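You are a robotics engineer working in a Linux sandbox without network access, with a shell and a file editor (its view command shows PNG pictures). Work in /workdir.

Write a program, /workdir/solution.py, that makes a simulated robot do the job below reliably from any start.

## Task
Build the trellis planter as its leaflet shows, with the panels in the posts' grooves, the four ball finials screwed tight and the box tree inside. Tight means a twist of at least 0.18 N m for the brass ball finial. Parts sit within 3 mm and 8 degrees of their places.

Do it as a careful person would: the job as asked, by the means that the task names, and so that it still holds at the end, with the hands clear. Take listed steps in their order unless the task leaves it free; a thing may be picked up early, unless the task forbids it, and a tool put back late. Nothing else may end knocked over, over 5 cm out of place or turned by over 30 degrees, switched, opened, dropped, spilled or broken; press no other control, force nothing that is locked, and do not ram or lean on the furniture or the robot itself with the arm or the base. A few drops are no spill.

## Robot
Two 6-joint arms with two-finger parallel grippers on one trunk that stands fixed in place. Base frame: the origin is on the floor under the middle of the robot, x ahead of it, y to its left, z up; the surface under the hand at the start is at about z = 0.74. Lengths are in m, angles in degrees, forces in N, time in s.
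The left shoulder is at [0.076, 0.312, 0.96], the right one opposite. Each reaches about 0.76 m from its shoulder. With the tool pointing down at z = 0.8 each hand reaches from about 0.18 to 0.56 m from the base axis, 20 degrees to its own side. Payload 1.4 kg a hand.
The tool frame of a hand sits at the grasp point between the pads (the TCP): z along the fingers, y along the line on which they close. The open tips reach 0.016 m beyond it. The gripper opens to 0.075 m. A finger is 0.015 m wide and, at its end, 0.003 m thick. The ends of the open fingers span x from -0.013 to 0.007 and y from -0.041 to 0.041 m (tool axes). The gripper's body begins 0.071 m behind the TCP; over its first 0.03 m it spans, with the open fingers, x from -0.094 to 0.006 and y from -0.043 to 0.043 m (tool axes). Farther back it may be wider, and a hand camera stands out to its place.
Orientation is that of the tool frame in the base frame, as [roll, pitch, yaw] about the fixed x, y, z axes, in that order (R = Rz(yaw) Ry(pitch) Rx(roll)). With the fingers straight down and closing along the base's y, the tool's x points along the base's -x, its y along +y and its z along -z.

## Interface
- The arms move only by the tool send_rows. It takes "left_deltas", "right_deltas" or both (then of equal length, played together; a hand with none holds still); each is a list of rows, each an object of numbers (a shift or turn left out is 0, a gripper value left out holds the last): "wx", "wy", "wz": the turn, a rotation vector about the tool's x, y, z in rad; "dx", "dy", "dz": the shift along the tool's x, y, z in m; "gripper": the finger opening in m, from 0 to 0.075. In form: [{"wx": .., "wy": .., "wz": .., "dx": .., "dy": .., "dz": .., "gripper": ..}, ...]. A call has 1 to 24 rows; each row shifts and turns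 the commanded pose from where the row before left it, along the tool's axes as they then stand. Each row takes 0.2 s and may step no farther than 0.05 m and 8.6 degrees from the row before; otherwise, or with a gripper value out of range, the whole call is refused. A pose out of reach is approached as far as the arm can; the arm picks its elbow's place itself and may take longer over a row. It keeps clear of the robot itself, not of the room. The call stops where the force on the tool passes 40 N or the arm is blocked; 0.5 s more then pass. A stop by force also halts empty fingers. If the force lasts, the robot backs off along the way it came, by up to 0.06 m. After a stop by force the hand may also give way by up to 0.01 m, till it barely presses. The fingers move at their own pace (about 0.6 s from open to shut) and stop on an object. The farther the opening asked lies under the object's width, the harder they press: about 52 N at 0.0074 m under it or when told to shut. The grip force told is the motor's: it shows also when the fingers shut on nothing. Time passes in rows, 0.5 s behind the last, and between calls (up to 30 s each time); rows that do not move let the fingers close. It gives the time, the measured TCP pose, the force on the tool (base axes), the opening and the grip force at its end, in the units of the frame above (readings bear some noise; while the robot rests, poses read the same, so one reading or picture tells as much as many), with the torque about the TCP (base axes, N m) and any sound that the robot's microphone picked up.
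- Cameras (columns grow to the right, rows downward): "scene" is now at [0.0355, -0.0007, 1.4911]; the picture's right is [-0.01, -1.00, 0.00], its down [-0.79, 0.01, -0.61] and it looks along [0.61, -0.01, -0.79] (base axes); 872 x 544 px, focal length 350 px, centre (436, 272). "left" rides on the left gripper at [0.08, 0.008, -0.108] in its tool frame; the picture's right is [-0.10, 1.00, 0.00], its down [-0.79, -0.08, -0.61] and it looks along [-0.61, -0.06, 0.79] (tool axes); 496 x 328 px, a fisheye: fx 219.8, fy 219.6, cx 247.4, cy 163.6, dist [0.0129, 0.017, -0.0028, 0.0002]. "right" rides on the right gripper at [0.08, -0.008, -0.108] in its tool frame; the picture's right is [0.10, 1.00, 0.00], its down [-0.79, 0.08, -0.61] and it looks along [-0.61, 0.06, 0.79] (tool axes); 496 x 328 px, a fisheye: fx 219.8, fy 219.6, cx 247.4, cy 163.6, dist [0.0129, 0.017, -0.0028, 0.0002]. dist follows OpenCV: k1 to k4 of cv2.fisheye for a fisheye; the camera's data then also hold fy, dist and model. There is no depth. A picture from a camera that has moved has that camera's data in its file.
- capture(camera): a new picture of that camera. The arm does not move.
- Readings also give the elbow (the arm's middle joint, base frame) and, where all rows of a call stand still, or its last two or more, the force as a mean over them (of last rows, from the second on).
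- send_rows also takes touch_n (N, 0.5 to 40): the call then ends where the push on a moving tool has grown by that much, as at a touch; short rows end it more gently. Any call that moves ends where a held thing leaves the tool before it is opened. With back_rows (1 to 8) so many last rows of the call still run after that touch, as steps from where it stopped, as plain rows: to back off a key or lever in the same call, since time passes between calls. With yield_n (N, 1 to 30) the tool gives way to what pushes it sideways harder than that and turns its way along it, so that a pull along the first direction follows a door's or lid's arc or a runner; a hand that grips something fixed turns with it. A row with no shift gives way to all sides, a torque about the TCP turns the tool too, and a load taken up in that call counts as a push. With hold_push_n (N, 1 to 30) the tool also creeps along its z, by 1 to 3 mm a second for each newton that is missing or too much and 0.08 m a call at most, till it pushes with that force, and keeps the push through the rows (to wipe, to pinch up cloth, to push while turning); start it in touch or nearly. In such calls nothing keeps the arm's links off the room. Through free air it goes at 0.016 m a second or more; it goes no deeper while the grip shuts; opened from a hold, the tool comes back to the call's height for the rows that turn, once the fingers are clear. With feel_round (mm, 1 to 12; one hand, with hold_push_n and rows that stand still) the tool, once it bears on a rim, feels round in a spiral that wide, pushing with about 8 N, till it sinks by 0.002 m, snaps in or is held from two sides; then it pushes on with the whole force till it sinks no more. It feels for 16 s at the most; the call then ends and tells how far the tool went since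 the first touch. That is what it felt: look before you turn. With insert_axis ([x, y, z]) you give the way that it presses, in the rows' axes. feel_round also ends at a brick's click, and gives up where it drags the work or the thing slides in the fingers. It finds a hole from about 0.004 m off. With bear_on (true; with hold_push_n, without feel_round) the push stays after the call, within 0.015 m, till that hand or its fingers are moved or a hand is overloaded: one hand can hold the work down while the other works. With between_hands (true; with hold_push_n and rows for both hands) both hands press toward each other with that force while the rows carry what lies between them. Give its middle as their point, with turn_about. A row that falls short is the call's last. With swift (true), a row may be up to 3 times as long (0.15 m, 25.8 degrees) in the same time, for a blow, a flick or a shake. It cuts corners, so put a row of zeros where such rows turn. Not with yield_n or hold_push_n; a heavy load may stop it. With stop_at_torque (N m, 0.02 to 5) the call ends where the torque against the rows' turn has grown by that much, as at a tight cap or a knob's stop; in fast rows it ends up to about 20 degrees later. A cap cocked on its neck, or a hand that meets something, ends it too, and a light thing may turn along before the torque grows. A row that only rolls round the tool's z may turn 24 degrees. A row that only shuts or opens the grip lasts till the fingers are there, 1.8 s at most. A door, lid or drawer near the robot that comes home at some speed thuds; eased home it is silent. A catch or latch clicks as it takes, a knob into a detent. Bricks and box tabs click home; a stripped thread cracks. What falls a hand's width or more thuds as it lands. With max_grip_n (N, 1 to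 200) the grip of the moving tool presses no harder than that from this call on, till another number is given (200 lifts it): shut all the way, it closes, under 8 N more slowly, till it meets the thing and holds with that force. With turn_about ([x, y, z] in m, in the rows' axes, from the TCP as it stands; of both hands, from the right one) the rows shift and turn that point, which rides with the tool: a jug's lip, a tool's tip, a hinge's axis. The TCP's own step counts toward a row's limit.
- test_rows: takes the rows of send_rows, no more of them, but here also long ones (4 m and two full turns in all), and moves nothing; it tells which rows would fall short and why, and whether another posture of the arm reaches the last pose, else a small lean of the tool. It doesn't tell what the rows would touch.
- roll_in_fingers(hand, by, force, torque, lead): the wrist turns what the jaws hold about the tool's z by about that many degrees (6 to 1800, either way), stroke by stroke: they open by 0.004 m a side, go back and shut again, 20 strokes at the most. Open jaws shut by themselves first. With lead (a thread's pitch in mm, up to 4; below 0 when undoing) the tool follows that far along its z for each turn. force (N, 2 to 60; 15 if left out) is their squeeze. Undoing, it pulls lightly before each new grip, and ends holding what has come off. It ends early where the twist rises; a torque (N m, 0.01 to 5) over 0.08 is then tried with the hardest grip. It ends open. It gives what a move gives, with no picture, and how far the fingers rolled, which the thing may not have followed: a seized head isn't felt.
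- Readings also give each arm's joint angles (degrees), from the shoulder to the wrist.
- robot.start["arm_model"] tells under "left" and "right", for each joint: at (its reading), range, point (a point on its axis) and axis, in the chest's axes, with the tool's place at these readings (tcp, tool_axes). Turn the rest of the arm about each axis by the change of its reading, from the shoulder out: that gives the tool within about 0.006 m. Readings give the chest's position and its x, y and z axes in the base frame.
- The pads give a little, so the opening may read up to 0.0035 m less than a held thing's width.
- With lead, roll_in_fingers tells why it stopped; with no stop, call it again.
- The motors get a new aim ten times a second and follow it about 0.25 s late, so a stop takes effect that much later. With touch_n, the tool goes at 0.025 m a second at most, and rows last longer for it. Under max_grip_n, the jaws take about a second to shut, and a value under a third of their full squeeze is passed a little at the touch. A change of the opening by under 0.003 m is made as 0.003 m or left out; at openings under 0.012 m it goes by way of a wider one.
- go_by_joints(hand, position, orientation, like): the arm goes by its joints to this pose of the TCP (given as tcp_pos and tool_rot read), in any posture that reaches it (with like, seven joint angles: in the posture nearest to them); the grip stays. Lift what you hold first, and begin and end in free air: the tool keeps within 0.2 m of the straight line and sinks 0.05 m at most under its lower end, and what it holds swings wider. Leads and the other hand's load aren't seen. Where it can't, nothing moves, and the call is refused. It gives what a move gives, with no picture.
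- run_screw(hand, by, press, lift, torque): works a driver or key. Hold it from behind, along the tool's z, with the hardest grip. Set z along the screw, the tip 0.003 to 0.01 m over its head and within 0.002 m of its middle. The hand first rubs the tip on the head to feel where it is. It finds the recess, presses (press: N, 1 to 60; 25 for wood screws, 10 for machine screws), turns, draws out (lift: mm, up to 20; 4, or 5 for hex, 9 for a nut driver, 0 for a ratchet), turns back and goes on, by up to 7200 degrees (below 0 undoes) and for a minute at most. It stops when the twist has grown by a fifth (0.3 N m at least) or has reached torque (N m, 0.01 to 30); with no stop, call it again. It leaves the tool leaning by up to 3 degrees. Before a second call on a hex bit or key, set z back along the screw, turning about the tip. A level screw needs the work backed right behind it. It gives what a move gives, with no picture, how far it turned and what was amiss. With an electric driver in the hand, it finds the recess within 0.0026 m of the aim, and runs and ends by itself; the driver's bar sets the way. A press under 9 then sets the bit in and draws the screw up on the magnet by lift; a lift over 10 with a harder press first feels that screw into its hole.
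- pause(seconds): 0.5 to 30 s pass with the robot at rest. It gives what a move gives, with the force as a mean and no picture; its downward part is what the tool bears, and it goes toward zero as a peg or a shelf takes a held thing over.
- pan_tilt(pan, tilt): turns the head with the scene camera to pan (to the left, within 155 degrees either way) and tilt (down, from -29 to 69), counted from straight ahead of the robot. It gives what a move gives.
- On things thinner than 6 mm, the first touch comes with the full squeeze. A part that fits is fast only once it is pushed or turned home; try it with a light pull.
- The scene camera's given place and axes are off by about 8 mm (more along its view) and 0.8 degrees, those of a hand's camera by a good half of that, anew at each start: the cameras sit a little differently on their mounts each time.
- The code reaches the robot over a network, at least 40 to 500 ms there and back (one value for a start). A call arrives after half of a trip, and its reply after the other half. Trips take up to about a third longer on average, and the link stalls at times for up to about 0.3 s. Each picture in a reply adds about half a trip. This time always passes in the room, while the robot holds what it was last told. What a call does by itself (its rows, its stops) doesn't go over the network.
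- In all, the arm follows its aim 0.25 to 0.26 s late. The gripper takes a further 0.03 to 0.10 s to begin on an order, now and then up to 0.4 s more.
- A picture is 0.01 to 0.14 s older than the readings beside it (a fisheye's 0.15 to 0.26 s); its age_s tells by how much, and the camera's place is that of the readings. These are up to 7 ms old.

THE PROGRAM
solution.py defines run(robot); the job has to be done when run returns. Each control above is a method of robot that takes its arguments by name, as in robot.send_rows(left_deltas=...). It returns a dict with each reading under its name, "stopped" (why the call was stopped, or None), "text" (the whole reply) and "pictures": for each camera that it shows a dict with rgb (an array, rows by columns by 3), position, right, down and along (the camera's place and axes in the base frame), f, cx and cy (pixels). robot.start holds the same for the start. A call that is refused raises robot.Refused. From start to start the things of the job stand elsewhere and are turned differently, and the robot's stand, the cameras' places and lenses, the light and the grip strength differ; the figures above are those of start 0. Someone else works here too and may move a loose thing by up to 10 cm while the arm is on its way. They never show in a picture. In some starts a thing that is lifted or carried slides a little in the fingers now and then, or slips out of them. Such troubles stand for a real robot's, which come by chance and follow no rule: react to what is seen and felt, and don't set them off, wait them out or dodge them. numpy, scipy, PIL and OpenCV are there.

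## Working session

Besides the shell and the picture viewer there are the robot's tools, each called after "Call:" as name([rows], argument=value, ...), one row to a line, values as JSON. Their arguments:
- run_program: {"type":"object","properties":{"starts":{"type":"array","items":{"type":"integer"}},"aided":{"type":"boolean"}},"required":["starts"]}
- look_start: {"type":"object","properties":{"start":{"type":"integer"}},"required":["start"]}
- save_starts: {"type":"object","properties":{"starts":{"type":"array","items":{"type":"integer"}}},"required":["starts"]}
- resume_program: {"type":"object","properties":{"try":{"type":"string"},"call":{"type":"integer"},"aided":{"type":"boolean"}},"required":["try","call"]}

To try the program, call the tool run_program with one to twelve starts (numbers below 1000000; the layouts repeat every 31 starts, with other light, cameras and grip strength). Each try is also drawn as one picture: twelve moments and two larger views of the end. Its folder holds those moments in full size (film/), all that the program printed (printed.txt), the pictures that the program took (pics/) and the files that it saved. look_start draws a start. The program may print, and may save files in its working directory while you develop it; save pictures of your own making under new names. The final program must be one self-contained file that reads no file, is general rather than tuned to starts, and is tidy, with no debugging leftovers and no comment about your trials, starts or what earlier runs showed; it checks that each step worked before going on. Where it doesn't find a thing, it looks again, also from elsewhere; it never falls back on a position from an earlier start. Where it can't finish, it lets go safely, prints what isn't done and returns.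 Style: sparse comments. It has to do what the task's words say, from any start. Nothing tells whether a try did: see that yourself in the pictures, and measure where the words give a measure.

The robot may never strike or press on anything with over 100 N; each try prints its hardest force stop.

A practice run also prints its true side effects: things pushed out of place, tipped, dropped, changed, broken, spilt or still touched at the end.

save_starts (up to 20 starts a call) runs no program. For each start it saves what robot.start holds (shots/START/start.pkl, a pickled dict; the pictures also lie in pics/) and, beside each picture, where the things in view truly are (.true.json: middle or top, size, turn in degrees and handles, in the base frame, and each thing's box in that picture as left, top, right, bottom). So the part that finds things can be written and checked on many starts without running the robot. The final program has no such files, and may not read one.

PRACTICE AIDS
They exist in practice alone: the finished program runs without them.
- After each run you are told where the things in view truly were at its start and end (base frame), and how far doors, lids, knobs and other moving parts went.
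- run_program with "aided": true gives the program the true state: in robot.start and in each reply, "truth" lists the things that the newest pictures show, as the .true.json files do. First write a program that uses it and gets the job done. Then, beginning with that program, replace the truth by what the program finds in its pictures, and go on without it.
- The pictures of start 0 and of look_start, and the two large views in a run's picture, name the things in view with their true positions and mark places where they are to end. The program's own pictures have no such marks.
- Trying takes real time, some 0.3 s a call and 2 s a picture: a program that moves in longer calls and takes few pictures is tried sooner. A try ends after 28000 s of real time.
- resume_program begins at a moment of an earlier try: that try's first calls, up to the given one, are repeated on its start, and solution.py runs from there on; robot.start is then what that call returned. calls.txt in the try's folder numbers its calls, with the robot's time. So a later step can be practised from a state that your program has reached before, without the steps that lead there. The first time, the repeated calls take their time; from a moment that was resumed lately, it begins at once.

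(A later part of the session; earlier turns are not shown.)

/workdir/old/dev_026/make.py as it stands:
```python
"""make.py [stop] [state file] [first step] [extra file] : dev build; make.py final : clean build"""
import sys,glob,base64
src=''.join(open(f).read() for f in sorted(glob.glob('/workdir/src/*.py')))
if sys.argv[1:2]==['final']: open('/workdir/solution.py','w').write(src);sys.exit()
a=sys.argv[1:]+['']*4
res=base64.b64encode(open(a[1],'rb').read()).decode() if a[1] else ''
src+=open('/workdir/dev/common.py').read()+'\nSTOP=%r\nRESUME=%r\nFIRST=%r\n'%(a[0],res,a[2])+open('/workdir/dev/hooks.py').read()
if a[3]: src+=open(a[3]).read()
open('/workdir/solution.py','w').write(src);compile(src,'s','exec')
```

```bash
cd /workdir; cat src/b_shapes.py src/d_arm.py
```

```text
# ---------------------------------------------------------------- shapes

class Shape:
    """A part's edges as sample points and its bulk as convex solids. Given in mm, kept in m."""

    def __init__(self, spacing=2.5):
        self.spacing = spacing * MM
        self.samples = np.zeros((0, 13))
        self.cones, self.balls, self.solids, self.hulls, self.paints = [], [], [], [], []
        self.skin = np.zeros((0, 3))

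    def edge(self, a, b, face1, face2, weight=1.0):
        a, b = np.array(a) * MM, np.array(b) * MM
        count = max(2, round(np.linalg.norm(b - a) / self.spacing))
        rows = [np.r_[a + f * (b - a), unit(b - a), face1, face2, weight]
                for f in (np.arange(count) + 0.75) / (count + 0.5)]
        self.samples = np.vstack([self.samples, rows])

    def outline(self, corners, z, face, weight=1.0):
        """A level polygon; material lies to the left of its sides."""
        for a, b in zip(corners, np.roll(corners, -1, axis=0)):
            self.edge([*a, z], [*b, z], face, unit([b[1] - a[1], a[0] - b[0], 0]), weight)

    def uprights(self, corners, z0, z1, weight=1.0):
        for a, b, c in zip(np.roll(corners, 1, axis=0), corners, np.roll(corners, -1, axis=0)):
            n1, n2 = unit([b[1] - a[1], a[0] - b[0], 0]), unit([c[1] - b[1], b[0] - c[0], 0])
            if np.cross(n1, n2)[2] > 0:
                self.edge([*b, z0], [*b, z1], n1, n2, weight)

    def circle(self, centre, radius, face, outward=1.0, weight=1.0):
        ways = np.c_[ring(1.0, max(10, round(2 * np.pi * radius * MM / self.spacing)))]
        rows = [np.r_[(np.array(centre) + radius * np.r_[way, 0]) * MM, -way[1], way[0], 0, face, outward * way, 0, weight]
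                for way in ways]
        self.samples = np.vstack([self.samples, rows])

    def cone(self, centre, z0, r0, z1, r1, weight=1.0):
        self.cones.append((np.array(centre) * MM, z0 * MM, r0 * MM, z1 * MM, r1 * MM, weight))

    def ball(self, centre, radius, lowest, weight=1.0):
        self.balls.append((np.array(centre) * MM, radius * MM, lowest * MM, weight))

    def solid(self, corners):
        corners = np.array(corners) * MM
        hull = ConvexHull(corners)
        self.hulls.append(corners)
        self.solids.append(np.unique(hull.equations.round(7), axis=0))
        for i, j in {tuple(sorted(pair)) for face in hull.simplices for pair in itertools.combinations(face, 2)}:
            count = int(np.linalg.norm(corners[i] - corners[j]) / (12 * MM)) + 2
            self.skin = np.vstack([self.skin, np.linspace(corners[i], corners[j], count)])
        self.skin = np.unique(self.skin.round(5), axis=0)

    def prism(self, corners, z0, z1, top=None):
        top = corners if top is None else top
        self.solid([[*c, z0] for c in corners] + [[*c, z1] for c in top])

    def paint(self, tint, spots, z, weight=1.0):
        """Spots at which a picture shows this colour, or, with a weight below 0, does not."""
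        self.paints.append((tint, np.array([[*spot, h] for spot in spots for h in np.ravel(z)]) * MM, weight))

    def edges_from(self, eye):
        """Points, tangents and weights of the edges that face the eye."""
        point, tangent, n1, n2 = (self.samples[:, i:i + 3] for i in (0, 3, 6, 9))
        sight = unit(eye - point)
        facing = np.maximum((sight * n1).sum(1), (sight * n2).sum(1)) > 0.08
        parts = [np.c_[point, tangent, self.samples[:, 12]][facing]]
        for centre, z0, r0, z1, r1, weight in self.cones:
            count = max(2, round((z1 - z0) / self.spacing))
            f = (np.arange(count) + 0.75) / (count + 0.5)
            slope, off = (r1 - r0) / (z1 - z0), eye[:2] - centre
            cosine = (r0 + slope * (eye[2] - z0)) / np.linalg.norm(off)
            for side in (1, -1) if abs(cosine) < 0.95 else ():
                a = np.arctan2(off[1], off[0]) + side * np.arccos(cosine)
                out = np.array([np.cos(a), np.sin(a), 0])
                point = np.r_[centre, z0] + np.outer(f * (z1 - z0), UP) + np.outer(r0 + f * (r1 - r0), out)
                parts.append(np.c_[point, np.tile(np.r_[unit(UP + slope * out), weight], (count, 1))])
        for centre, radius, lowest, weight in self.balls:
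            sight, sine = unit(eye - centre), radius / np.linalg.norm(eye - centre)
            across = unit(np.cross(sight, [0.1, 0.2, 1]))
            ways = ring(1.0, max(24, round(7 * radius / self.spacing))) @ [across, np.cross(sight, across)]
            point = centre + radius * (sine * sight + np.sqrt(1 - sine ** 2) * ways)
            parts.append(np.c_[point, np.cross(sight, ways), np.full(len(ways), weight)][point[:, 2] > lowest])
        return np.vstack(parts)

    def hides(self, eye, points):
        hidden = np.zeros(len(points), bool)
        for planes in self.solids:
            height = points @ planes[:, :3].T + planes[:, 3]
            rate = planes[:, :3] @ eye + planes[:, 3] - height
            crossing = -height / np.where(np.abs(rate) < 1e-9, 1e-9, rate)
            enter = np.where(rate < -1e-9, crossing, 0).max(1)
            hidden |= np.where(rate < -1e-9, 1, crossing).min(1) > np.maximum(enter, 0)
        return hidden

    def distance(self, points):
        """A lower bound on how far the nearest of the points lies outside."""
        return min(((points @ planes[:, :3].T + planes[:, 3]).max(1).min() for planes in self.solids), default=1.0)


def square(half_x, half_y=None, centre=(0.0, 0.0)):
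    half_y = half_x if half_y is None else half_y
    return np.array([[-half_x, -half_y], [half_x, -half_y], [half_x, half_y], [-half_x, half_y]]) + centre


def ring(radius, count=12):
    angles = np.arange(count) * 2 * np.pi / count
    return radius * np.column_stack([np.cos(angles), np.sin(angles)])


def border(half):
    return np.vstack([square(half), square(half, half / 3), square(half / 3, half)])


def base_shape():
    shape = Shape(3.0)
    shape.outline(square(75.6), 26, UP)
    shape.outline(square(75.8), 8, -UP, 0.3)
    shape.uprights(square(75.6), 10, 24, 0.3)
    shape.prism(square(74.8), 8.5, 25.5)
    shape.circle([0, 0, 31], 31.9, UP, -1, 0.3)
    for corner in square(56):
        shape.uprights(square(4, centre=corner), 28, 103, 0.5)
        shape.cone(corner, 113, 2.5, 131, 2.5)
        shape.prism(square(3.6, centre=corner), 26, 108)
        shape.prism(ring(2.1, 6) + corner, 108, 133)
    shape.paint('slate', np.vstack([border(67), square(12)]), 26)
    shape.paint('slate', border(90), 20, -1.0)
    return shape


def post_shape():
    shape, h, g, d = Shape(2.0), 12, 3.8, 7.55
    section = np.array([[-h, -h], [h, -h], [h, -g], [d, -g], [d, g], [h, g],
                        [h, h], [g, h], [g, d], [-g, d], [-g, h], [-h, h]])
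    shape.outline(section, 86, UP, 1.5)
    shape.outline(square(4.5)[::-1], 86, UP, 1.5)
    shape.outline(section, 0, -UP, 0.7)
    shape.uprights(section, 1, 85, 0.5)
    shape.prism(square(11.6), 0.4, 85.6)
    shape.paint('green', square(7), (8, 43, 78), 0.4)
    return shape


def panel_shape():
    shape = Shape(2.5)
    shape.outline(square(47.5, 3), 85, UP)
    shape.outline(square(47.5, 3), 0, -UP, 0.8)
    shape.uprights(square(47.5, 3), 1, 84, 0.8)
    shape.prism(square(47.1, 2.7), 0.4, 84.6)
    shape.paint('white', [(-42, 0), (42, 0)], (6, 30, 55, 79), 0.2)
    shape.paint('white', [(-15, 0), (15, 0)], (6, 79), 0.1)
    return shape


def rack_shape():
    shape = Shape(5.0)
    shape.outline(square(112.5, 125, (0, 75)), 8, UP, 0.3)
    shape.prism(square(112, 124.5, (0, 75)), 0, 7.5)
    shape.prism(square(103, 57, (0, 130)), 7, 26)
    shape.paint('board', border(1) * [102, 115] + [0, 75], 8, 0.6)
    shape.paint('board', border(1) * [125, 138] + [0, 75], 0, -0.6)
    return shape


def rim_shape():
    shape = Shape(3.0)
    shape.outline(square(71), 10, UP)
    shape.outline(square(71), 0, -UP, 0.5)
    shape.uprights(square(71), 1, 9, 0.5)
    shape.outline(square(44)[::-1], 10, UP)
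    for corner in square(56):
        shape.circle([*corner, 10], 3.5, UP, -1)
    for quarter in range(4):
        shape.prism(square(70.6, 13.1, (0, 57.5)) @ turn('z', 90 * quarter)[:2, :2], 0.4, 9.6)
    shape.paint('green', np.vstack([border(64), border(51)]), 10)
    shape.paint('green', np.vstack([border(84), square(28)]), 10, -1.0)
    return shape


def finial_shape():
    shape = Shape(1.6)
    shape.ball([0, 0, BALL_HEIGHT / MM], 13.45, 10)
    shape.circle([0, 0, 0], 9, -UP, 1, 0.7)
    shape.circle([0, 0, 2.5], 9, UP, 1, 0.7)
    shape.prism(ring(8.6), 0.3, 2.2)
    shape.prism(ring(6), 2, 9)
    shape.solid([[*c, BALL_HEIGHT / MM + z] for z, r in ((-11.5, 5), (-5, 11.4), (5, 11.4), (11.5, 5)) for c in ring(r)])
    shape.paint('brass', ring(8, 8), 19.5)
    shape.paint('brass', ring(23, 10), 19.5, -2.0)
    return shape


def tree_shape():
    shape = Shape(3.0)
    shape.cone([0, 0], 3, 28.3, 72, 34.9)
    shape.cone([0, 0], 77, 39, 89, 39)
    shape.circle([0, 0, 0], 28, -UP, 1, 0.5)
    shape.circle([0, 0, 76], 39, -UP, 1, 0.5)
    shape.circle([0, 0, 90], 39, UP)
    shape.circle([0, 0, 90], 31, UP, -1, 0.5)
    shape.cone([0, 0], 97, 4, 137, 3.7)
    shape.ball([0, 0, CROWN_HEIGHT / MM], 27.5, 143, 0.5)
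    shape.prism(ring(27.5, 16), 0.5, 76, ring(34.6, 16))
    shape.prism(ring(38.5, 16), 76.5, 89.5)
    shape.prism(ring(3.2, 6), 89, 142)
    shape.solid([[*c, CROWN_HEIGHT / MM + z] for z, r in ((-25, 10), (-11, 24.5), (11, 24.5), (25, 10)) for c in ring(r)])
    shape.paint('clay', np.vstack([ring(20, 8)]), (5, 30))
    shape.paint('clay', ring(50, 10), 10, -0.5)
    shape.paint('green', ring(17, 6), (90, 167), 0.6)
    return shape


def finger_shapes(mirror):
    """One finger, from its pad's plane outward: the edges that the hand's camera sees, and its bulk."""
    outer = np.array([[5.82, 3.24, 14], [6.26, 4.36, 6], [5.73, 6.41, -4], [7.16, 8.08, -16],
                      [6.34, 15.08, -30], [6.45, 19.87, -42]])
    inner = np.array([[-6.53, 0.21, 14], [-14.38, 0.1, 5], [-26.04, 0.71, -8], [-45.76, 2.1, -30]])
    tip = np.array([[5.82, 0.6, 15.85], [5.82, 2.85, 15.85]])
    flip, toward_camera = np.array([1, mirror, 1]), unit([0.6, 0, -0.8])
    edges, bulk = Shape(1.8), Shape()
    for line in (outer, inner, tip):
        for a, b in zip(line * flip, line[1:] * flip):
            edges.edge(a, b, toward_camera, toward_camera, 2.0 if line is tip else 1.0)
    for z0, z1 in ((17, -16), (-16, -72)):
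        corners = []
        for z in (z0, z1):
            back = np.interp(z, [-72, -30, -8, 17], [-85, -47, -27.5, -6])
            thick = np.interp(z, [-72, -16, 17], [36, 10, 4.5])
            corners += [[x, y, z] for x in (8, back) for y in (-1, thick if x > 0 else 0.8 * thick)]
        bulk.solid(np.array(corners) * flip)
    return edges, bulk


def hand_shape():
    shape = Shape()
    shape.prism(square(52, 68, (-43, 0)), -110, -67)
    shape.prism(ring(36, 8) + [-44, 0], -200, -110)
    return shape


def block_shape(corners, z0, z1):
    shape = Shape()
    shape.prism(corners, z0, z1)
    return shape


SLAB_TOP, POST_TOP, RIM_TOP, STUD_TOP = 26 * MM, 112 * MM, 122 * MM, 133 * MM
POST_LENGTH, PANEL_HEIGHT, ROD_OFFSET = 86 * MM, 85 * MM, 56 * MM
BALL_HEIGHT, CROWN_HEIGHT = 19.5 * MM, 167 * MM
REST_TOP, RACK_TOP, RACK_ROW = 17 * MM, 8 * MM, np.array([-87, -29, 29, 87]) * MM
SHAPES = {'base': base_shape(), 'post': post_shape(), 'panel': panel_shape(), 'rack': rack_shape(),
          'rim': rim_shape(), 'rest': block_shape(square(75), 0, 16), 'finial': finial_shape(), 'tree': tree_shape()}
CAMERA_HOUSING, WRIST = block_shape(square(18), -34, 2), block_shape(square(61, 35, (26, 0)), -36, 100)


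# ---------------------------------------------------------------- arms

class Trouble(Exception):
    """A step could not be done."""


class OutOfReach(Trouble):
    """No way to do a step was found."""


FRICTION = np.array([0.4, 1.25, 0.95, 0.8, 0.7, 0.62])
STIFFNESS = np.array([80.0, 80, 80, 10, 10, 10])
BACKLASH = np.array([0.13, 0.08, 0.08, 0.05, 0.05, 0.1])
JOINT_DOUBT = np.array([1.0, 1.2, 1.4, 1.6, 1.4, 2.0])
JOINT_PLAY = np.array([0.08, 0.12, 0.15, 0.2, 0.15, 0.2])
ROW_KEYS = ('dx', 'dy', 'dz', 'wx', 'wy', 'wz')
FULL_OPENING = 75 * MM
THREAD_PITCH = 1 * MM
WIDTHS = {'base': 8 * MM, 'post': 24 * MM, 'panel': 6 * MM, 'rim': 27 * MM, 'finial': 26 * MM, 'tree': 54 * MM}


def read_pose(reply, side):
    rotation = Rotation.from_euler('xyz', reply[side + '_tool_rot'], degrees=True)
    return pose_of(rotation.as_matrix(), reply[side + '_tcp_pos'])


class Arm:
    """One arm, moved in true poses: it allows for the joints' errors, friction and sag."""

    def __init__(self, robot, side, estimate):
        self.robot, self.side, self.estimate = robot, side, estimate
        self.errors = estimate.forget(JointErrors(None, self), JOINT_DOUBT)
        self.tool = estimate.forget(JointErrors(self.errors, self), JOINT_PLAY)
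        mount = inv(read_pose(robot.start, side)) @ camera_pose(robot.start['pictures'][side])
        self.camera = estimate.forget(Frame(self.tool, mount), doubt((3.5, 3.5, 5.5), 0.4))
        shapes = [finger_shapes(mirror) for mirror in (1, -1)]
        self.outlines = [Frame(self.tool, np.eye(4), edges) for edges, _ in shapes]
        self.fingers = [Frame(self.tool, np.eye(4), bulk) for _, bulk in shapes]
        self.bulk = [*self.fingers, Frame(self.tool, np.eye(4), hand_shape())]
        self.housing = Frame(self.tool, mount, CAMERA_HOUSING)
        self.palm = Frame(self.tool, np.eye(4), pivot=(-3 * MM, 0, 7 * MM))
        self.reading = inverse(side, read_pose(robot.start, side))[0]
        self.slack, self.sag, self.friction = np.zeros(6), np.zeros(6), FRICTION.copy()
        self.command, self.held, self.errand, self.tries, self.load = None, None, None, 0, 0.0
        self.take(robot.start)

    @property
    def joints(self):
        return self.reading + self.slack + self.errors.local + self.tool.local

    @property
    def pose(self):
        return forward(self.side, self.joints)

    @property
    def hold(self):
        """The tool's pose in the frame of the part that it holds."""
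        return inv(self.palm.local @ self.held.local)

    @property
    def has_dropped(self):
        return self.held is not None and self.gap < WIDTHS[self.held.kind] / 3

    def solve(self, pose):
        q, margin = inverse(self.side, pose)
        return q, min(margin, joint_room(q - self.errors.local))

    def margin(self, pose):
        return self.solve(pose)[1]

    def wrist(self, pose):
        return link_frames(self.side, inverse(self.side, pose)[0])[4]

    def take(self, reply, through=()):
        """Takes in a reply's readings; `through` are the readings passed on the way."""
        way = np.diff([self.reading, *through, inverse(self.side, read_pose(reply, self.side))[0]], axis=0)
        for step in way:
            self.slack = np.clip(self.slack - step, -BACKLASH, BACKLASH)
        self.reading = self.reading + way.sum(0)
        keep = np.exp(-np.abs(way).sum() / 60)
        self.tool.local = self.tool.local * keep
        self.estimate.forget(self.tool, JOINT_PLAY * np.sqrt(1 - keep ** 2), keep)
        self.estimate.loosen(self.errors, np.full(6, 0.04 * np.sqrt(1 - keep ** 2)))
        self.gap = reply[self.side + '_finger_gap']
        for finger, mirror in zip(self.outlines + self.fingers, (1, -1, 1, -1)):
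            finger.local = shift(y=mirror * self.gap / 2)

    def droop(self, q):
        """How far above these joint angles the motors must aim to hold the arm and its load there."""
        if not self.load:
            return self.sag
        centre = apply(forward(self.side, q) @ inv(self.pose), self.held.at)
        return self.sag + np.degrees(9.81 * self.load * joint_twists(self.side, q, centre)[2] / STIFFNESS)

    def drag(self, q):
        """How far friction holds each joint back; at the shoulder it grows with the reach."""
        reach = np.linalg.norm((forward(self.side, q)[:3, 3] - shoulder(self.side))[:2])
        return self.friction * [1, 0.4 + 2 * reach, 1, 1, 1, 1]

    def resync(self):
        """Sets the commanded pose, which a stop leaves unknown, to where the arm is."""
        pose = forward(self.side, self.reading + self.droop(self.joints))
        position = pose[:3, 3].round(4)
        angles = Rotation.from_matrix(pose[:3, :3]).as_euler('xyz', degrees=True).round(1)
        self.command = forward(self.side, self.reading)
        with suppress(self.robot.Refused):
            self.take(self.robot.go_by_joints(hand=self.side, position=position.tolist(), orientation=angles.tolist()))
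            self.command = pose_of(Rotation.from_euler('xyz', angles, degrees=True).as_matrix(), position)

    def send(self, aims, opening=None, through=()):
        """Plays one row for each joint aim. Returns whether all of them ran."""
        if self.command is None:
            self.resync()
        rows = []
        for aim in aims:
            goal = forward(self.side, aim)
            distance, angle = apart(self.command, goal)
            for left in range(int(max(distance / 0.048, angle / 8.3)) + 1, 0, -1):
                step = (step_between(self.command, goal) / left).round(4)
                self.command = self.command @ step_pose(step)
                rows.append(dict(zip(ROW_KEYS, step.tolist())))
        if opening is not None:
            rows[0]['gripper'] = opening
        for first in range(0, len(rows), 24):
            reply = self.robot.send_rows(**{self.side + '_deltas': rows[first:first + 24]})
            if reply['stopped'] or cut_short(reply):
                self.take(reply)
                self.resync()
                return False
        self.take(reply, through)
        return True

    def follow(self, path, opening=None, free=True, lead=0.0):
        """Moves through true joint angles, one row each. In free air it learns from where it ends."""
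        path = np.vstack([self.joints, path]) - self.errors.local - self.tool.local
        speed = np.diff(path, axis=0)
        pace = np.abs(speed).max(1, keepdims=True)
        way = np.clip(speed / (pace + 1e-6) * pace.sum() / 0.1, -1, 1)
        readings = path[1:] + way * BACKLASH - (1 - np.abs(way)) * self.slack
        aims = [q + sense * self.drag(q) + self.droop(q) + lead for q, sense in zip(readings, way)]
        done = self.send(aims + [aims[-1]] * 2 + [readings[-1] + self.droop(readings[-1])], opening, readings[:-3])
        moving = np.abs(speed[-8:].sum(0)) > 0.8
        if self.has_dropped:
            raise Trouble(f'the {self.held.kind} slipped out of the fingers')
        if free and not done:
            passed = np.linalg.norm(path - self.reading, axis=1).argmin()
            self.send([q + self.droop(q) for q in path[passed::-1]])
            raise Trouble('the arm was stopped on its way')
        if free:
            error = np.clip(readings[-1] - self.reading, -1.5, 1.5) * moving
            self.friction = np.clip(self.friction + 0.08 * error * way[-1], 0.6 * FRICTION, 1.5 * FRICTION)
            self.sag += 0.15 * error
        return done

    def line(self, *poses, speed=0.02, **options):
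        """Moves along straight lines; `speed` is the longest row."""
        path, start = [], self.pose
        for goal in poses:
            distance, angle = apart(start, goal)
            path += [between(start, goal, share) for share in eased(max(distance / speed, angle / (250 * speed)))]
            start = goal
        solved = [self.solve(pose) for pose in path]
        if min(margin for _, margin in solved) < min(0.0, self.margin(self.pose)):
            raise Trouble('a pose is out of reach')
        return self.follow([q for q, _ in solved], **options)

    def settle(self, goal):
        """Moves to a pose at which the hand may touch something. Returns how far from it it stays."""
        for _ in range(3):
            if not self.line(goal, free=False) or not 2 * MM < apart(self.pose, goal)[0] < 9 * MM:
                break
        return apart(self.pose, goal)[0]

    def rise(self, height, **options):
        """Goes straight up, as far as the reach allows."""
        goals = [shift(z=z) @ self.pose for z in np.linspace(height, 0, 8)]
        self.line(next(goal for goal in goals if self.margin(goal) >= min(self.margin(self.pose), 2) - 1e-6), **options)

    def swing(self, goal, **options):
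        """Moves straight in joint space."""
        start, (end, margin) = self.joints, self.solve(goal)
        if margin < 0:
            raise Trouble('a pose is out of reach')
        distance, angle = apart(self.pose, goal)
        rows = max(distance / 0.03, angle / 6.5, np.abs(end - start).max() / 7)
        return self.follow([start + share * (end - start) for share in eased(rows)], **options)

    def haul(self, pose, lead):
        """Pulls a load along the table, aiming ahead by `lead`. Returns the lead that it should have had."""
        self.line(pose, speed=0.01, free=False, lead=lead)
        lead = np.clip(lead + 0.8 * (inverse(self.side, pose)[0] - self.joints), -7, 7)
        self.relax()
        return lead

    def relax(self):
        """Stops pressing on whatever the hand touches."""
        return self.send([self.reading + self.droop(self.joints)])

    def grip(self, opening, force=200):
        rows = {self.side + '_deltas': [{'gripper': float(opening)}]}
        self.take(self.robot.send_rows(max_grip_n=force, **rows))

    def roll(self, degrees, torque):
        """Turns what lies between the jaws clockwise. Returns how far, and whether it met that torque."""
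        reply = self.robot.roll_in_fingers(hand=self.side, by=degrees, force=20, torque=torque,
                                           lead=np.sign(degrees) * THREAD_PITCH / MM)
        self.take(reply)
        self.resync()
        return reply['fingers rolled'], 'rose to the torque' in reply['text']


def eased(rows):
    """Shares of a move, row by row, that start and end gently; `rows` is its length at full speed."""
    steps = np.r_[0.35, 0.7, np.ones(int(np.ceil(max(rows - 2.2, 0)))), 0.7, 0.35, 0.15]
    if rows < 1:
        steps = np.ones(int(4 + 3 * rows))
    return np.cumsum(steps) / steps.sum()


def cut_short(reply):
    return 'commanded pose' in reply['text'] or 'out of reach' in reply['text']
```

```bash
cd /workdir; cat src/c_estimate.py; cat dev/hooks.py
```

```text
# ---------------------------------------------------------------- pictures

EDGE_NOISE, LEAST_EDGE = 1.2, 8.0


class View:
    """A picture and the frame of the camera that took it."""

    def __init__(self, picture, camera):
        self.camera = camera
        self.rgb = picture['rgb'].astype(np.float32)
        self.focal = np.array([picture['f'], picture.get('fy', picture['f'])])
        self.centre = np.array([picture['cx'], picture['cy']]) - 0.5
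        self.dist = picture.get('dist')
        self.maps = {}
        self.usable = np.zeros(self.rgb.shape[:2], np.uint8)
        self.usable[4:-4, 4:-4] = 1
        if self.dist is not None:
            rows, cols = np.indices(self.usable.shape)
            self.usable[np.hypot(cols - self.centre[0], rows - self.centre[1]) > 1.09 * self.focal[0]] = 0
        self.faint = np.interp(np.median(self.rgb[self.usable > 0]), (50, 100), (5.0, 8.0))

    def bend(self, theta):
        k, t2 = self.dist, theta ** 2
        return theta * (1 + t2 * (k[0] + t2 * (k[1] + t2 * (k[2] + t2 * k[3]))))

    def lens(self, points):
        """Pixels of points given in the camera's frame."""
        if self.dist is None:
            return points[..., :2] / np.maximum(points[..., 2:], 1e-3) * self.focal + self.centre
        r = np.maximum(np.hypot(points[..., 0], points[..., 1]), 1e-9)
        scale = self.bend(np.minimum(np.arctan2(r, points[..., 2]), 1.6)) / r
        return points[..., :2] * scale[..., None] * self.focal + self.centre

    def pixels(self, points):
        return self.lens(apply(inv(self.camera.pose), points))

    def look_up(self, image, pixels):
        height, width = image.shape[:2]
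        cols = np.clip(pixels[..., 0] + 0.5, 0, width - 1).astype(int)
        rows = np.clip(pixels[..., 1] + 0.5, 0, height - 1).astype(int)
        return image[rows, cols]

    def sample(self, image, pixels):
        flat = pixels.reshape(len(pixels), -1, 2).astype(np.float32)
        values = cv2.remap(image, flat, None, cv2.INTER_CUBIC, borderMode=cv2.BORDER_REPLICATE)
        return values.reshape(pixels.shape[:-1] + image.shape[2:])

    def edge_maps(self, blur):
        """How clearly the picture has an edge, for each of eight directions of its normal."""
        if blur not in self.maps:
            smooth = cv2.GaussianBlur(self.rgb, (0, 0), 0.8)
            gx, gy = cv2.Sobel(smooth, -1, 1, 0, scale=1 / 8), cv2.Sobel(smooth, -1, 0, 1, scale=1 / 8)
            xx, xy, yy = (gx * gx).sum(2), (gx * gy).sum(2), (gy * gy).sum(2)
            clear = self.usable / (xx + yy + self.faint ** 2) / 0.6
            layers = []
            for a in np.arange(8) * np.pi / 4:
                layer = np.maximum((xx - yy) * np.cos(a) + 2 * xy * np.sin(a) - 0.4 * (xx + yy), 0) * clear
                layer = cv2.GaussianBlur(layer.astype(np.float32), (0, 0), blur)
                layers.append(layer - 0.7 * cv2.GaussianBlur(layer, (0, 0), 3 * blur + 3))
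            self.maps[blur] = np.stack(layers, -1)
        return self.maps[blur]

    def edge_scores(self, points, tangents, weights, moves, blur):
        """Mean edge evidence for the points under each of several rigid moves."""
        maps, scores = self.edge_maps(blur), []
        to_camera = (inv(self.camera.pose) @ moves).astype(np.float32)
        both = np.vstack([points, points + MM * tangents]).astype(np.float32)
        for part in np.array_split(to_camera, len(moves) * len(points) // 200000 + 1):
            uv = self.lens(both @ part[:, :3, :3].transpose(0, 2, 1) + part[:, None, :3, 3])
            uv, along = uv[:, :len(points)], uv[:, len(points):] - uv[:, :len(points)]
            layer = np.rint(np.arctan2(along[..., 0], -along[..., 1]) * 8 / np.pi).astype(int) % 8
            cols = np.clip(uv[..., 0] + 0.5, 0, maps.shape[1] - 1).astype(int)
            rows = np.clip(uv[..., 1] + 0.5, 0, maps.shape[0] - 1).astype(int)
            scores.append(maps[rows, cols, layer] @ weights / weights.sum())
        return np.concatenate(scores)


def camera_pose(picture):
    axes = np.column_stack([picture['right'], picture['down'], picture['along']])
    return pose_of(Rotation.from_matrix(axes).as_matrix(), picture['position'])


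class Edges:
    """The edge samples of one body that a view should show."""

    def __init__(self, view, body, screens):
        self.view, self.body = view, body
        pose, eye = body.pose, view.camera.at
        rows = body.shape.edges_from(apply(inv(pose), eye))
        world, tangents = apply(pose, rows[:, :3]), rows[:, 3:6] @ pose[:3, :3].T
        uv = view.pixels(world)
        along = (view.pixels(world + 1e-4 * tangents) - uv) / 1e-4
        keep = view.look_up(view.usable, uv) > 0
        for screen in {body, *screens}:
            to_screen = inv(screen.pose)
            keep[keep] = ~screen.shape.hides(apply(to_screen, eye), apply(to_screen, world[keep]))
        density = np.clip(np.linalg.norm(along, axis=1) * body.shape.spacing / 2.5, 0.1, 1.3)
        self.points, self.tangents, self.uv = rows[keep, :3], tangents[keep], uv[keep]
        self.normal, self.weight = unit(along[keep, ::-1] * [1, -1]), (rows[:, 6] * density)[keep]
        self.found, self.strength = self.uv.copy(), np.zeros(len(self.uv))

    def world(self):
        return apply(self.body.pose, self.points)

    def measure(self, reach):
        """Finds, across each sample, the likeliest edge of the picture."""
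        if not len(self.uv):
            return self
        s = np.arange(-np.ceil(reach) - 1.5, np.ceil(reach) + 1.6, 0.5)
        tangent = self.normal[:, ::-1] * [1, -1]
        grid = (self.uv[:, None, None] + s[None, :, None, None] * self.normal[:, None, None]
                + np.array([-1.2, 0, 1.2])[None, None, :, None] * tangent[:, None, None])
        profile = self.view.sample(self.view.rgb, grid).mean(2)
        slope = np.linalg.norm(profile[:, 3:] + profile[:, 2:-1] - profile[:, 1:-2] - profile[:, :-3], axis=2) / 2
        s = (s[1:-2] + s[2:-1]) / 2
        before, peak, after = slope[:, :-2], slope[:, 1:-1], slope[:, 2:]
        offset = s[1:-1] + 0.25 * (before - after) / np.minimum(before - 2 * peak + after, -1e-6)
        strength = peak ** 2 / (peak ** 2 + self.view.faint ** 2) * ((peak >= before) & (peak > after))
        score = strength * np.sqrt(peak) * np.exp(-(offset / reach) ** 2 * 1.5) * (np.abs(offset) < reach + 0.5)
        best = np.arange(len(score)), score.argmax(1)
        self.strength = strength[best] * (score[best] > 0)
        self.found = self.uv + self.normal * np.where(self.strength > 0, offset[best], 0)[:, None]
        return self

    def misses(self):
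        return ((self.found - self.view.pixels(self.world())) * self.normal).sum(1)

    def slopes(self, about):
        """How far each sample moves across its edge for a shift of the body and a turn about a point."""
        world = self.world()
        uv = self.view.pixels(world + 1e-5 * np.eye(4, 3, -1)[:, None])
        slope = ((uv[1:] - uv[0]) * self.normal).sum(2).T / 1e-5
        return np.c_[slope, np.cross(world - about, slope)]

    def extent(self):
        return float(self.weight.sum())

    def hits(self):
        return float((self.weight * self.strength * (np.abs(self.misses()) < 1.0)).sum())


def agreement(sets):
    """The share of the expected edges that the picture confirms."""
    return sum(edges.hits() for edges in sets) / (sum(edges.extent() for edges in sets) + 2.0)


# ---------------------------------------------------------------- estimating poses

def doubt(shifts, turns):
    """Standard deviations of a pose, from mm and degrees."""
    return np.r_[np.broadcast_to(shifts, 3) * MM, np.radians(np.broadcast_to(turns, 3))]


class Frame:
    """A pose on a parent frame. Its errors are a shift and a turn about `pivot`, in its own axes."""

    def __init__(self, parent, local, shape=None, pivot=(0.0, 0.0, 0.0)):
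        self.parent, self.local, self.shape, self.pivot = parent, local, shape, shift(*pivot)

    @property
    def pose(self):
        return self.local if self.parent is None else self.parent.pose @ self.local

    @property
    def at(self):
        return self.pose[:3, 3]

    def move(self, step):
        self.local = self.local @ self.pivot @ step_pose(step) @ inv(self.pivot)

    def twists(self, about):
        frame = self.pose @ self.pivot
        axes = frame[:3, :3]
        return np.block([[axes, np.cross(axes.T, about - frame[:3, 3]).T], [np.zeros((3, 3)), axes]])


class JointErrors(Frame):
    """The tool's frame; its errors are those of the arm's joint readings, in degrees."""

    def __init__(self, parent, arm):
        super().__init__(parent, np.zeros(6))
        self.arm = arm

    @property
    def pose(self):
        return self.arm.pose

    def move(self, step):
        self.local = self.local + step

    def twists(self, about):
        return joint_twists(self.arm.side, self.arm.joints, about) * np.pi / 180


class Estimate:
    """A Kalman filter over all uncertain frames, fed by the edges that the pictures show."""

    def __init__(self):
        self.slots, self.cov = {}, np.zeros((0, 0))
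        self.random = np.random.default_rng(0)

    def forget(self, frame, spread, keep=0.0):
        """Sets how uncertain a frame is; `keep` is the share of its old error that stays."""
        if frame not in self.slots:
            self.slots[frame] = slice(len(self.cov), len(self.cov) + 6)
            self.cov = block_diag(self.cov, np.zeros((6, 6)))
        slot = self.slots[frame]
        self.cov[slot] *= np.reshape(keep, (-1, 1))
        self.cov[:, slot] *= keep
        self.cov[slot, slot] += np.diag(np.square(spread))
        return frame

    def loosen(self, frame, spread):
        self.forget(frame, spread, 1.0)

    def twists(self, frame, about):
        result = np.zeros((6, len(self.cov)))
        while frame is not None:
            if frame in self.slots:
                result[:, self.slots[frame]] = frame.twists(about)
            frame = frame.parent
        return result

    def relative(self, body, other, about):
        return self.twists(body, about) - self.twists(other, about)

    def move(self, step):
        for frame, slot in self.slots.items():
            if step[slot].any():
                frame.move(step[slot])

    def state(self):
        return [frame.local for frame in self.slots], self.cov.copy()

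    def restore(self, state):
        for frame, local in zip(self.slots, state[0]):
            frame.local = local
        self.cov = state[1].copy()

    def pin(self, view, body, pixels):
        """Takes the body's place in the picture as known to so many pixels."""
        uv = view.pixels(body.at + 1e-5 * np.eye(4, 3, -1))
        slopes = (uv[1:] - uv[0]).T / 1e-5 @ self.relative(body, view.camera, body.at)[:3]
        shared = self.cov @ slopes.T
        self.cov = self.cov - shared @ np.linalg.solve(slopes @ shared + pixels ** 2 * np.eye(2), shared.T)

    def candidates(self, view, bodies, screens, count=3):
        """The likeliest places of the bodies, taken as one, each as a move in the world."""
        sets = [Edges(view, body, screens) for body in bodies]
        points, tangents = np.vstack([e.world() for e in sets]), np.vstack([e.tangents for e in sets])
        weights = np.concatenate([e.weight for e in sets])
        if weights.sum() < LEAST_EDGE:
            return []
        some = self.random.permutation(len(points))[:160]
        points, tangents, weights, centre = points[some], tangents[some], weights[some], points.mean(0)
        relative = self.relative(bodies[0], view.camera, centre)
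        root = np.linalg.cholesky(relative @ self.cov @ relative.T + 1e-13 * np.eye(6))
        flow = (view.pixels(points + 1e-3 * (root[:3].T[:, None] + np.cross(root[3:].T[:, None], points - centre)))
                - view.pixels(points)).reshape(6, -1) / 1e-3
        power, axes = np.linalg.eigh(flow @ flow.T / len(points))
        size = np.sqrt(np.maximum(power, 1e-6))
        if size.max() < 0.6:
            return [np.eye(4)]

        def moves(draws):
            twists = draws @ (root @ axes).T
            result = np.tile(np.eye(4), (len(draws), 1, 1))
            result[:, :3, :3] = Rotation.from_rotvec(twists[:, 3:]).as_matrix()
            result[:, :3, 3] = centre + twists[:, :3] - result[:, :3, :3] @ centre
            return result

        def ranked(draws, blur):
            scores = view.edge_scores(points, tangents, weights, moves(draws), blur)
            return draws[np.argsort(0.001 * (draws ** 2).sum(1) - scores)]

        blur = 1.3 if np.prod(1 + 2.5 * size) < 15000 else 2.6
        total = int(np.clip(np.prod(1 + 3.2 * size / blur), 300, 25000))
        draws = ranked(self.random.normal(0, 1.4, (total, 6)) * (size > 0.3), blur)
        for stride in (blur, 0.8):
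            seeds = distinct(draws, size, 2.0, 16)
            near = self.random.normal(0, 1, (80, 1, 6)) * np.minimum(0.6 * stride / size, 0.7)
            draws = ranked(np.vstack([seeds, (seeds + near).reshape(-1, 6)]), 1.3)
        return moves(distinct(draws, size, 3.0, count))

    def displace(self, view, body, move):
        """Makes the least change of the unknowns that moves the body so against the camera."""
        wanted, total = inv(view.camera.pose) @ move @ body.pose, np.zeros(len(self.cov))
        for _ in range(2):
            goal, pose = view.camera.pose @ wanted, body.pose
            twist = np.r_[goal[:3, 3] - pose[:3, 3], Rotation.from_matrix(goal[:3, :3] @ pose[:3, :3].T).as_rotvec()]
            relative = self.relative(body, view.camera, pose[:3, 3])
            spread = relative @ self.cov @ relative.T + np.diag(doubt(0.2, 0.1) ** 2)
            step = self.cov @ relative.T @ np.linalg.solve(spread, twist)
            self.move(step)
            total += step
        return total

    def fit(self, view, bodies, screens, change):
        """Lays the bodies' edges on the picture's and tells how well they agree."""
        identity = np.eye(len(self.cov))
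        for reach in (3.0, 2.0, 1.4, 1.4):
            sets = [Edges(view, body, screens).measure(reach) for body in bodies]
            for scale in (0.5 * reach, 0.3 * reach):
                information, pull = np.zeros_like(self.cov), np.zeros(len(self.cov))
                for edges in sets:
                    about, miss = edges.body.at, edges.misses()
                    relative, slopes = self.relative(edges.body, view.camera, about), edges.slopes(about)
                    weight = edges.weight * edges.strength / (1 + (miss / scale) ** 2) / EDGE_NOISE ** 2
                    information += relative.T @ (slopes.T * weight) @ slopes @ relative
                    pull += relative.T @ (slopes.T @ (weight * miss))
                system = identity + self.cov @ information
                wanted = np.linalg.solve(system, self.cov @ (pull + information @ change))
                self.move(wanted - change)
                change = wanted
        cov = np.linalg.solve(system, self.cov)
        self.cov = (cov + cov.T) / 2
        return agreement(sets)

    def find(self, view, bodies, screens, least):
        """Looks for the bodies near where they are expected, and keeps what it learns if they are there."""
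        before = self.state()
        best, found = 0.0, before
        for move in self.candidates(view, bodies, screens):
            share = self.fit(view, bodies, screens, self.displace(view, bodies[0], move))
            if share > best + 0.01:
                best, found = share, self.state()
            self.restore(before)
        if best >= least:
            self.restore(found)
        return best


def distinct(draws, scale, gap, count):
    """The first draws that lie at least `gap` apart."""
    chosen, draws = [], draws[:3000]
    while len(draws) and len(chosen) < count:
        chosen.append(draws[0])
        draws = draws[np.linalg.norm((draws - draws[0]) * scale, axis=1) > gap]
    return np.array(chosen)

import traceback
_G={'truth':{},'troubles':[]}
import builtins as _b, sys as _sys
_log=open('log.txt','w',buffering=1)
def log(*a): _b.print(*a,file=_log)
class _Stop(Exception): pass
class _Rec:
    def __init__(s,robot):
        s._r=robot;s.start=robot.start;s.Refused=robot.Refused;s.n=0
    def __getattr__(s,name):
        f=getattr(s._r,name)
        def call(**k):
            try: r=f(**k)
            except s.Refused as e: log('   !! REFUSED',name,e);raise
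            s.n+=1
            ex=[l for l in r.get('text','').split('\n') if l and not l.startswith(('time:','stops so far','left_','right_','chest','head pan','left joints allow','right joints allow'))]
            if name!='capture' and (ex or r.get('stopped')): log('   !!',s.n,name,r.get('stopped'),ex)
            if name=='capture': _G['pic']=s.n
            if r.get('truth') is not None: _G['truth']=r['truth']
            if 'right_force' in r: _G['last']=r
            return r
        return call
def truth_of(thing,base=None):
    if not _G['truth']: return ''
    kind=thing.kind
    h={'post':.043,'panel':.0425,'rim':.005,'finial':.0165,'tree':.0975,'base':.0665}[kind]
    c=apply(thing.pose,[0,0,h]);T=[t for t in _G['truth'] if kind in t['name']]
    if not T: return ''
    t=min(T,key=lambda t:np.linalg.norm(t['centre']-c))
    b=[t for t in _G['truth'] if t['name']=='slate base']
    if base is None or not b: return 'mine %s TRUE %s yaw %s tilt %s'%(c.round(3),t['centre'],t['yaw'],t['tilt'])
    B=standing(*b[0]['centre'][:2],TABLE+h,b[0]['yaw'])
    return 'TRUE %s yaw %.0f tilt %s'%(np.round(apply(inv(B),t['centre'])*1000,1),wrap(t['yaw']-b[0]['yaw'],90),t['tilt'])
def _dump(job,view,bodies,screens,kinds,a):
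    pickle.dump(dict(after=dumps((job,view.camera,bodies,screens)),png=cv2.imencode('.png',view.rgb.astype(np.uint8))[1],focal=view.focal,centre=view.centre,dist=view.dist,truth=_G['truth'],kinds=kinds,a=a),open('look%03d.pkl'%_G['k'],'wb'))
_find=Estimate.find
def _find2(self,view,bodies,screens,least):
    if _G.get('quiet'): return _find(self,view,bodies,screens,least)
    job=_G['job'];_G['k']=_G.get('k',0)+1
    before=[inv(view.camera.pose)@b.pose for b in bodies[:1]];t0=_time.process_time()
    a=_find(self,view,bodies,screens,least)
    kinds='+'.join(sorted({getattr(b,'kind','finger') for b in bodies}))
    d=step_between(before[0]@bodies[0].pivot,inv(view.camera.pose)@bodies[0].pose@bodies[0].pivot)
    log('   look %d call %d %s %.2f moved %s %s (%.1fs)'%(_G['k'],job.robot.n,kinds,a,np.round(d[:3]*1000,1),np.round(np.degrees(d[3:]),1),_time.process_time()-t0))
    if a>=least or _G.get('k0')!=job.robot.n: _dump(job,view,bodies,screens,kinds,a)
    _G['k0']=job.robot.n
    return a
Estimate.find=_find2
def _wrap(cls,name,before=None,after=None):
    f=getattr(cls,name)
    def g(self,*a,**k):
        if before: before(self,*a,**k)
        r=f(self,*a,**k)
        if after: after(self,r,*a,**k)
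        return r
    g.__name__=name;setattr(cls,name,g)
def _note(tag,fit):
    fresh=_G.get('pic')==_G['job'].robot.n
    log(tag,np.round(fit.aside[:2]*1000,1),np.round(fit.offset*1000,1),'tilt %.1f'%tilt_of(fit.part.pose),truth_of(fit.part,fit.base) if fresh else '')
_wrap(Fitting,'__init__',after=lambda s,r,*a:_G.update(fit=s))
_wrap(Fitting,'missed',before=lambda s:_note('missed',s))
_wrap(Fitting,'lower',after=lambda s,r,h:_note('down',s))
_wrap(Builder,'check',after=lambda s,r,fit:_note('seen',fit))
_wrap(Cell,'look',after=lambda s,r,arm,*a,**k:len(a)<2 and _G.get('fit') and _G['fit'].part is arm.held and _note('seen',_G['fit']))
_wrap(Cell,'take',before=lambda s,arm,part,hold,errand,grasp=None:log('way',arm.side,part.kind,brief(part.pose),'tool',brief(part.pose@(hold if grasp is None else grasp))),after=lambda s,r,arm,*a:log('gap',arm.gap))
_wrap(Cell,'attach',before=lambda *a:_G.update(fit=None))
_wrap(Builder,'leave',after=lambda s,r,fit,*a:log('seated',fit.part.kind,brief(inv(fit.seat)@fit.part.local),truth_of(fit.part,s.base)))
_agreement=agreement
def agreement(sets):
    a=_agreement(sets)
    if _sys._getframe(1).f_code.co_name=='<genexpr>': log('   confirmed %.2f of %.0f'%(a,sets[0].extent()))
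    return a
_wrap(Builder,'pull',before=lambda s,arm,hold,legs,drift:log('pull',arm.side,brief(hold),len(legs),drift,brief(s.base.pose)))
_wrap(Arm,'roll',after=lambda s,r,*a:log('rolled',r,truth_of(_G['job'].focus,_G['job'].base)))
_wrap(Arm,'settle',after=lambda s,r,goal:log('settled',s.side,np.round(step_between(s.pose,goal)[:3]*1000,1),'q',s.joints.round()))
_wrap(Searcher,'suppose',before=lambda *a:_G.update(quiet=1),after=lambda s,r,view,part,pose,*a:(_G.update(quiet=0),log('      guess',brief(pose),'->',brief(r[1]),r[0].round(1),'%.2f merit %.1f'%(np.divide(*r[0][:2]),r[0]@(1,-.35,.04)))))
def _peered(s,r,part,spot,swing):
    arm=[a for a in s.arms.values() if a.camera is r.camera][0]
    _G['k']+=1;log('peer',_G['k'],arm.side,spot.round(3),brief(arm.pose));_dump(s,r,[part],s.screens(),'peer',0)
_wrap(Searcher,'peer',after=_peered)
_wrap(Searcher,'interpret',after=lambda s,r,part:log('FOUND',part.kind,part.parent and part.parent.kind,brief(part.pose),'tilt %.0f'%tilt_of(part.pose),truth_of(part)))
_cheapest=Cell.cheapest
def _cheapest2(self,options):
    options=list(options);log('cost %.0f of %d'%(min([o[0] for o in options],default=-1),sum(o[0]<UNFIT for o in options)));return _cheapest(self,options)
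Cell.cheapest=_cheapest2
_follow=Arm.follow
_moves=[]
def _follow2(self,path,**k):
    start=self.joints;sag,fr=self.sag.copy(),self.friction.copy()
    try: return _follow(self,path,**k)
    finally: _moves.append(dict(side=self.side,start=start,path=np.array(path),end=self.joints,sag=sag,friction=fr,k=k,n=_G['job'].robot.n,held=self.held and self.held.kind,force=np.r_[_G['last'][self.side+'_force'],_G['last'][self.side+'_moment']]))
Arm.follow=_follow2
_next=Builder.next_step
def _next2(job):
    step=_next(job)
    if not step: log('== end call',job.robot.n);return
    name=getattr(step,'func',step).__name__;done=len(job.group(job.base))+len(job.tight)-1
    _G['name']='%s/%d'%(name,done)
    log('==',_G['name'],'call',job.robot.n,'t %.0f'%_G.get('last',{}).get('time',0),'real %.0f'%(_time.time()-_G['t0']))
    open('state_%04d.bin'%job.robot.n,'wb').write(dumps((job,job.robot.n)))
    if STOP in(_G['name'],name) or _G.get('stop') and _G['stop'](job,name): raise _Stop
    def logged():
        try: step()
        except Exception as e:
            _G['troubles'].append(_G['name']+': '+str(e));log('TROUBLE',_G['name'],e,'call',job.robot.n);traceback.print_exc(file=_log,limit=-4)
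            log('gaps',[a.gap for a in job.arms.values()],'q',[a.joints.round() for a in job.arms.values()],'truth',[(t['name'][-8:],t['centre'],t['yaw'],t['tilt']) for t in _G['truth']])
            raise
    return logged
Builder.next_step=_next2
import warnings;warnings.simplefilter('ignore')
def scenario(job): pass
def run(robot):
    np.set_printoptions(suppress=True,linewidth=200,precision=3)
    rec=_Rec(robot);_G['t0']=_time.time()
    if RESUME: job,rec.n=loads(base64.b64decode(RESUME),rec);_G['k']=500
    else: job=Builder(rec)
    _G['job']=job
    try: scenario(job);job.build()
    except _Stop: pass
    except Exception: traceback.print_exc(file=_log);_b.print(traceback.format_exc()[-300:])
    for a in job.arms.values(): log(a.side,'errors',a.errors.local,'friction',a.friction,'sag',a.sag)
    T=_G['troubles'];_b.print('reached',_G.get('name'),'troubles',T[:6],len(T),'cpu %.0f'%_time.process_time())
    pickle.dump(_moves,open('moves.pkl','wb'))
```

```bash
cd /workdir; for s in 80 81 82 83 84 85 86 87 88 89 90 91; do echo "--- $s"; grep -E "^TROUBLE|^FOUND|== end" runs/032_start$s/log.txt | cut -c1-170 | head -24; done; cat dev/make.py; cat dev/x_res.py; cat dev/x_drop.py
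```

```text
--- 80
TROUBLE slide_in/7 the panel does not go in call 523
TROUBLE fetch_finial/9 the finial slipped out of the fingers call 605
FOUND finial None [335.9 -274.8 740.0 | 0.0 0.0 -0.1] tilt 0 
== end call 913
--- 81
== end call 653
--- 82
TROUBLE slide_in/0 the post slipped out of the fingers call 127
FOUND post None [493.1 209.1 760.1 | 123.5 89.5 -65.1] tilt 90 
TROUBLE stand_up/0 neither hand can get at it call 145
FOUND post None [493.0 209.2 759.4 | 157.6 88.7 -31.0] tilt 91 
FOUND post None [505.6 115.5 740.0 | 0.0 0.0 -100.2] tilt 0 
TROUBLE thread_on/11 the finial slipped out of the fingers call 564
FOUND finial None [461.0 -497.2 753.4 | -74.8 86.7 44.6] tilt 89 
FOUND finial None [308.0 -281.8 740.0 | 0.0 0.0 0.0] tilt 0 
== end call 827
--- 83
TROUBLE slide_in/8 the rim slipped out of the fingers call 396
FOUND rim None [334.3 6.1 845.3 | -6.8 1.7 -5.2] tilt 7 
TROUBLE fetch_rim/8 the fingers missed the rim call 455
FOUND rim None [319.5 19.1 837.1 | -19.7 3.5 -1.6] tilt 20 
TROUBLE fetch_rim/8 the fingers missed the rim call 492
FOUND rim None [316.8 30.8 855.7 | 0.8 14.3 0.5] tilt 14 
TROUBLE fetch_rim/8 the fingers missed the rim call 528
FOUND rim None [316.1 26.9 847.5 | 9.5 5.5 -3.4] tilt 11 
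TROUBLE fetch_rim/8 the fingers missed the rim call 566
FOUND rim None [316.0 37.7 845.3 | 2.0 1.0 -0.9] tilt 2 
TROUBLE fetch_rim/8 the fingers missed the rim call 600
FOUND rim None [342.4 23.0 849.5 | -2.8 -1.7 1.2] tilt 3 
TROUBLE fetch_rim/8 the fingers missed the rim call 635
FOUND rim None [340.6 25.9 846.5 | 4.5 -3.8 1.0] tilt 6 
TROUBLE fetch_rim/8 the fingers missed the rim call 669
FOUND rim None [341.8 15.1 848.2 | 0.4 -1.2 0.3] tilt 1 
--- 84
== end call 684
--- 85
== end call 634
--- 86
TROUBLE thread_on/11 the finial slipped out of the fingers call 531
FOUND finial None [522.5 -367.5 740.0 | 0.0 0.0 -0.0] tilt 0 
== end call 803
--- 87
TROUBLE slide_in/2 the post slipped out of the fingers call 160
FOUND post None [470.5 230.8 760.6 | 22.3 -3.9 81.8] tilt 23 
TROUBLE fetch_post/3 the fingers missed the post call 227
TROUBLE fetch_post/3 the fingers missed the post call 242
FOUND post None [421.0 -39.0 740.0 | 0.0 0.0 171.0] tilt 0 
TROUBLE fetch_post/3 neither hand can get at it call 266
FOUND post None [421.2 -39.3 740.0 | 0.0 0.0 170.9] tilt 0 
TROUBLE fetch_post/3 neither hand can get at it call 293
FOUND post None [421.7 -37.1 740.0 | 0.0 0.0 172.9] tilt 0 
TROUBLE fetch_post/3 neither hand can get at it call 311
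FOUND post None [421.5 -38.2 740.0 | 0.0 0.0 171.5] tilt 0 
TROUBLE fetch_post/3 neither hand can get at it call 336
FOUND post None [421.9 -37.6 740.0 | 0.0 0.0 171.5] tilt 0 
TROUBLE fetch_post/3 neither hand can get at it call 356
FOUND post None [400.2 -34.7 748.1 | 38.6 -0.0 83.9] tilt 39 
FOUND post None [501.6 82.6 752.1 | -87.0 89.9 0.5] tilt 90 
--- 88
== end call 674
--- 89
TROUBLE fetch_rim/8 the rim slipped out of the fingers call 390
FOUND rim None [342.5 -151.3 757.0 | 0.0 0.0 -29.7] tilt 0 
TROUBLE thread_on/10 the finial slipped out of the fingers call 473
FOUND finial None [378.8 -196.7 758.8 | 172.8 87.5 90.1] tilt 93 
FOUND finial None [298.7 -459.4 750.3 | 2.4 76.7 87.2] tilt 77 
FOUND finial None [300.6 -442.4 740.0 | 0.0 0.0 -0.1] tilt 0 
TROUBLE fetch_finial/10 the finial slipped out of the fingers call 585
FOUND finial None [303.8 -443.4 740.0 | 0.0 0.0 -0.0] tilt 0 
== end call 913
--- 90
== end call 747
--- 91
TROUBLE fetch_finial/11 the finial is not where it was call 511
== end call 760
"""make.py [stop] [state file] [extra file] : dev build; make.py final : clean build"""
import sys,glob,base64
src=''.join(open(f).read() for f in sorted(glob.glob('/workdir/src/*.py')))
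if sys.argv[1:2]==['final']: open('/workdir/solution.py','w').write(src);sys.exit()
a=sys.argv[1:]+['']*4
res=base64.b64encode(open(a[1],'rb').read()).decode() if a[1] else ''
src+=open('/workdir/dev/common.py').read()+'\nSTOP=%r\nRESUME=%r\n'%(a[0],res)+open('/workdir/dev/hooks.py').read()
if a[2]: src+=open(a[2]).read()
open('/workdir/solution.py','w').write(src);compile(src,'s','exec')

def scenario(job):
    job.balked=getattr(job,'balked',[])

def scenario(job):
    h=int(round(job.robot.start['left_tcp_pos'][0]*1e4))+int(round(job.robot.start['right_tcp_pos'][1]*1e4))
    kind=KINDS[h%len(KINDS)];share=(0.0,0.3,0.6,1.0)[h//7%4];log('SCENARIO',kind,share);_b.print(kind,share)
    loose=job.loose;job.loose=lambda k:loose(k) if k==kind else []
    Builder.__getstate__=lambda s:{k:v for k,v in s.__dict__.items() if k!='loose'}
    job.tight=list(job.finials)
    ap=Builder.approach
    def drop(self,arm,seat,height):
        if _G.get('dropped'): raise _Stop
        _G['dropped']=arm.held;_G['t_drop']=_G['last']['time']
        fit=Fitting(arm,self.base,seat);g=fit.goal(height)
        g=between(arm.pose,g,share);self.fly(arm,g);arm.grip(0.075);arm.grip(0)
        arm.line(arm.pose)
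    Builder.approach=drop
    def stop(job,name):
        p=_G.get('dropped')
        return p and (_G['last']['time']-_G['t_drop']>300 or name.startswith('fetch') and p.sure and not fallen(p))
    _G['stop']=stop
    ns=Builder.next_step
    def ns2(job):
        p=_G.get('dropped')
        if p and p.sure and fallen(p) and not job.shaken and not any(a.held for a in job.arms.values()): job.failures|=1
        return ns(job)
    Builder.next_step=ns2
KINDS=['post','finial','post','finial','tree','panel']
```

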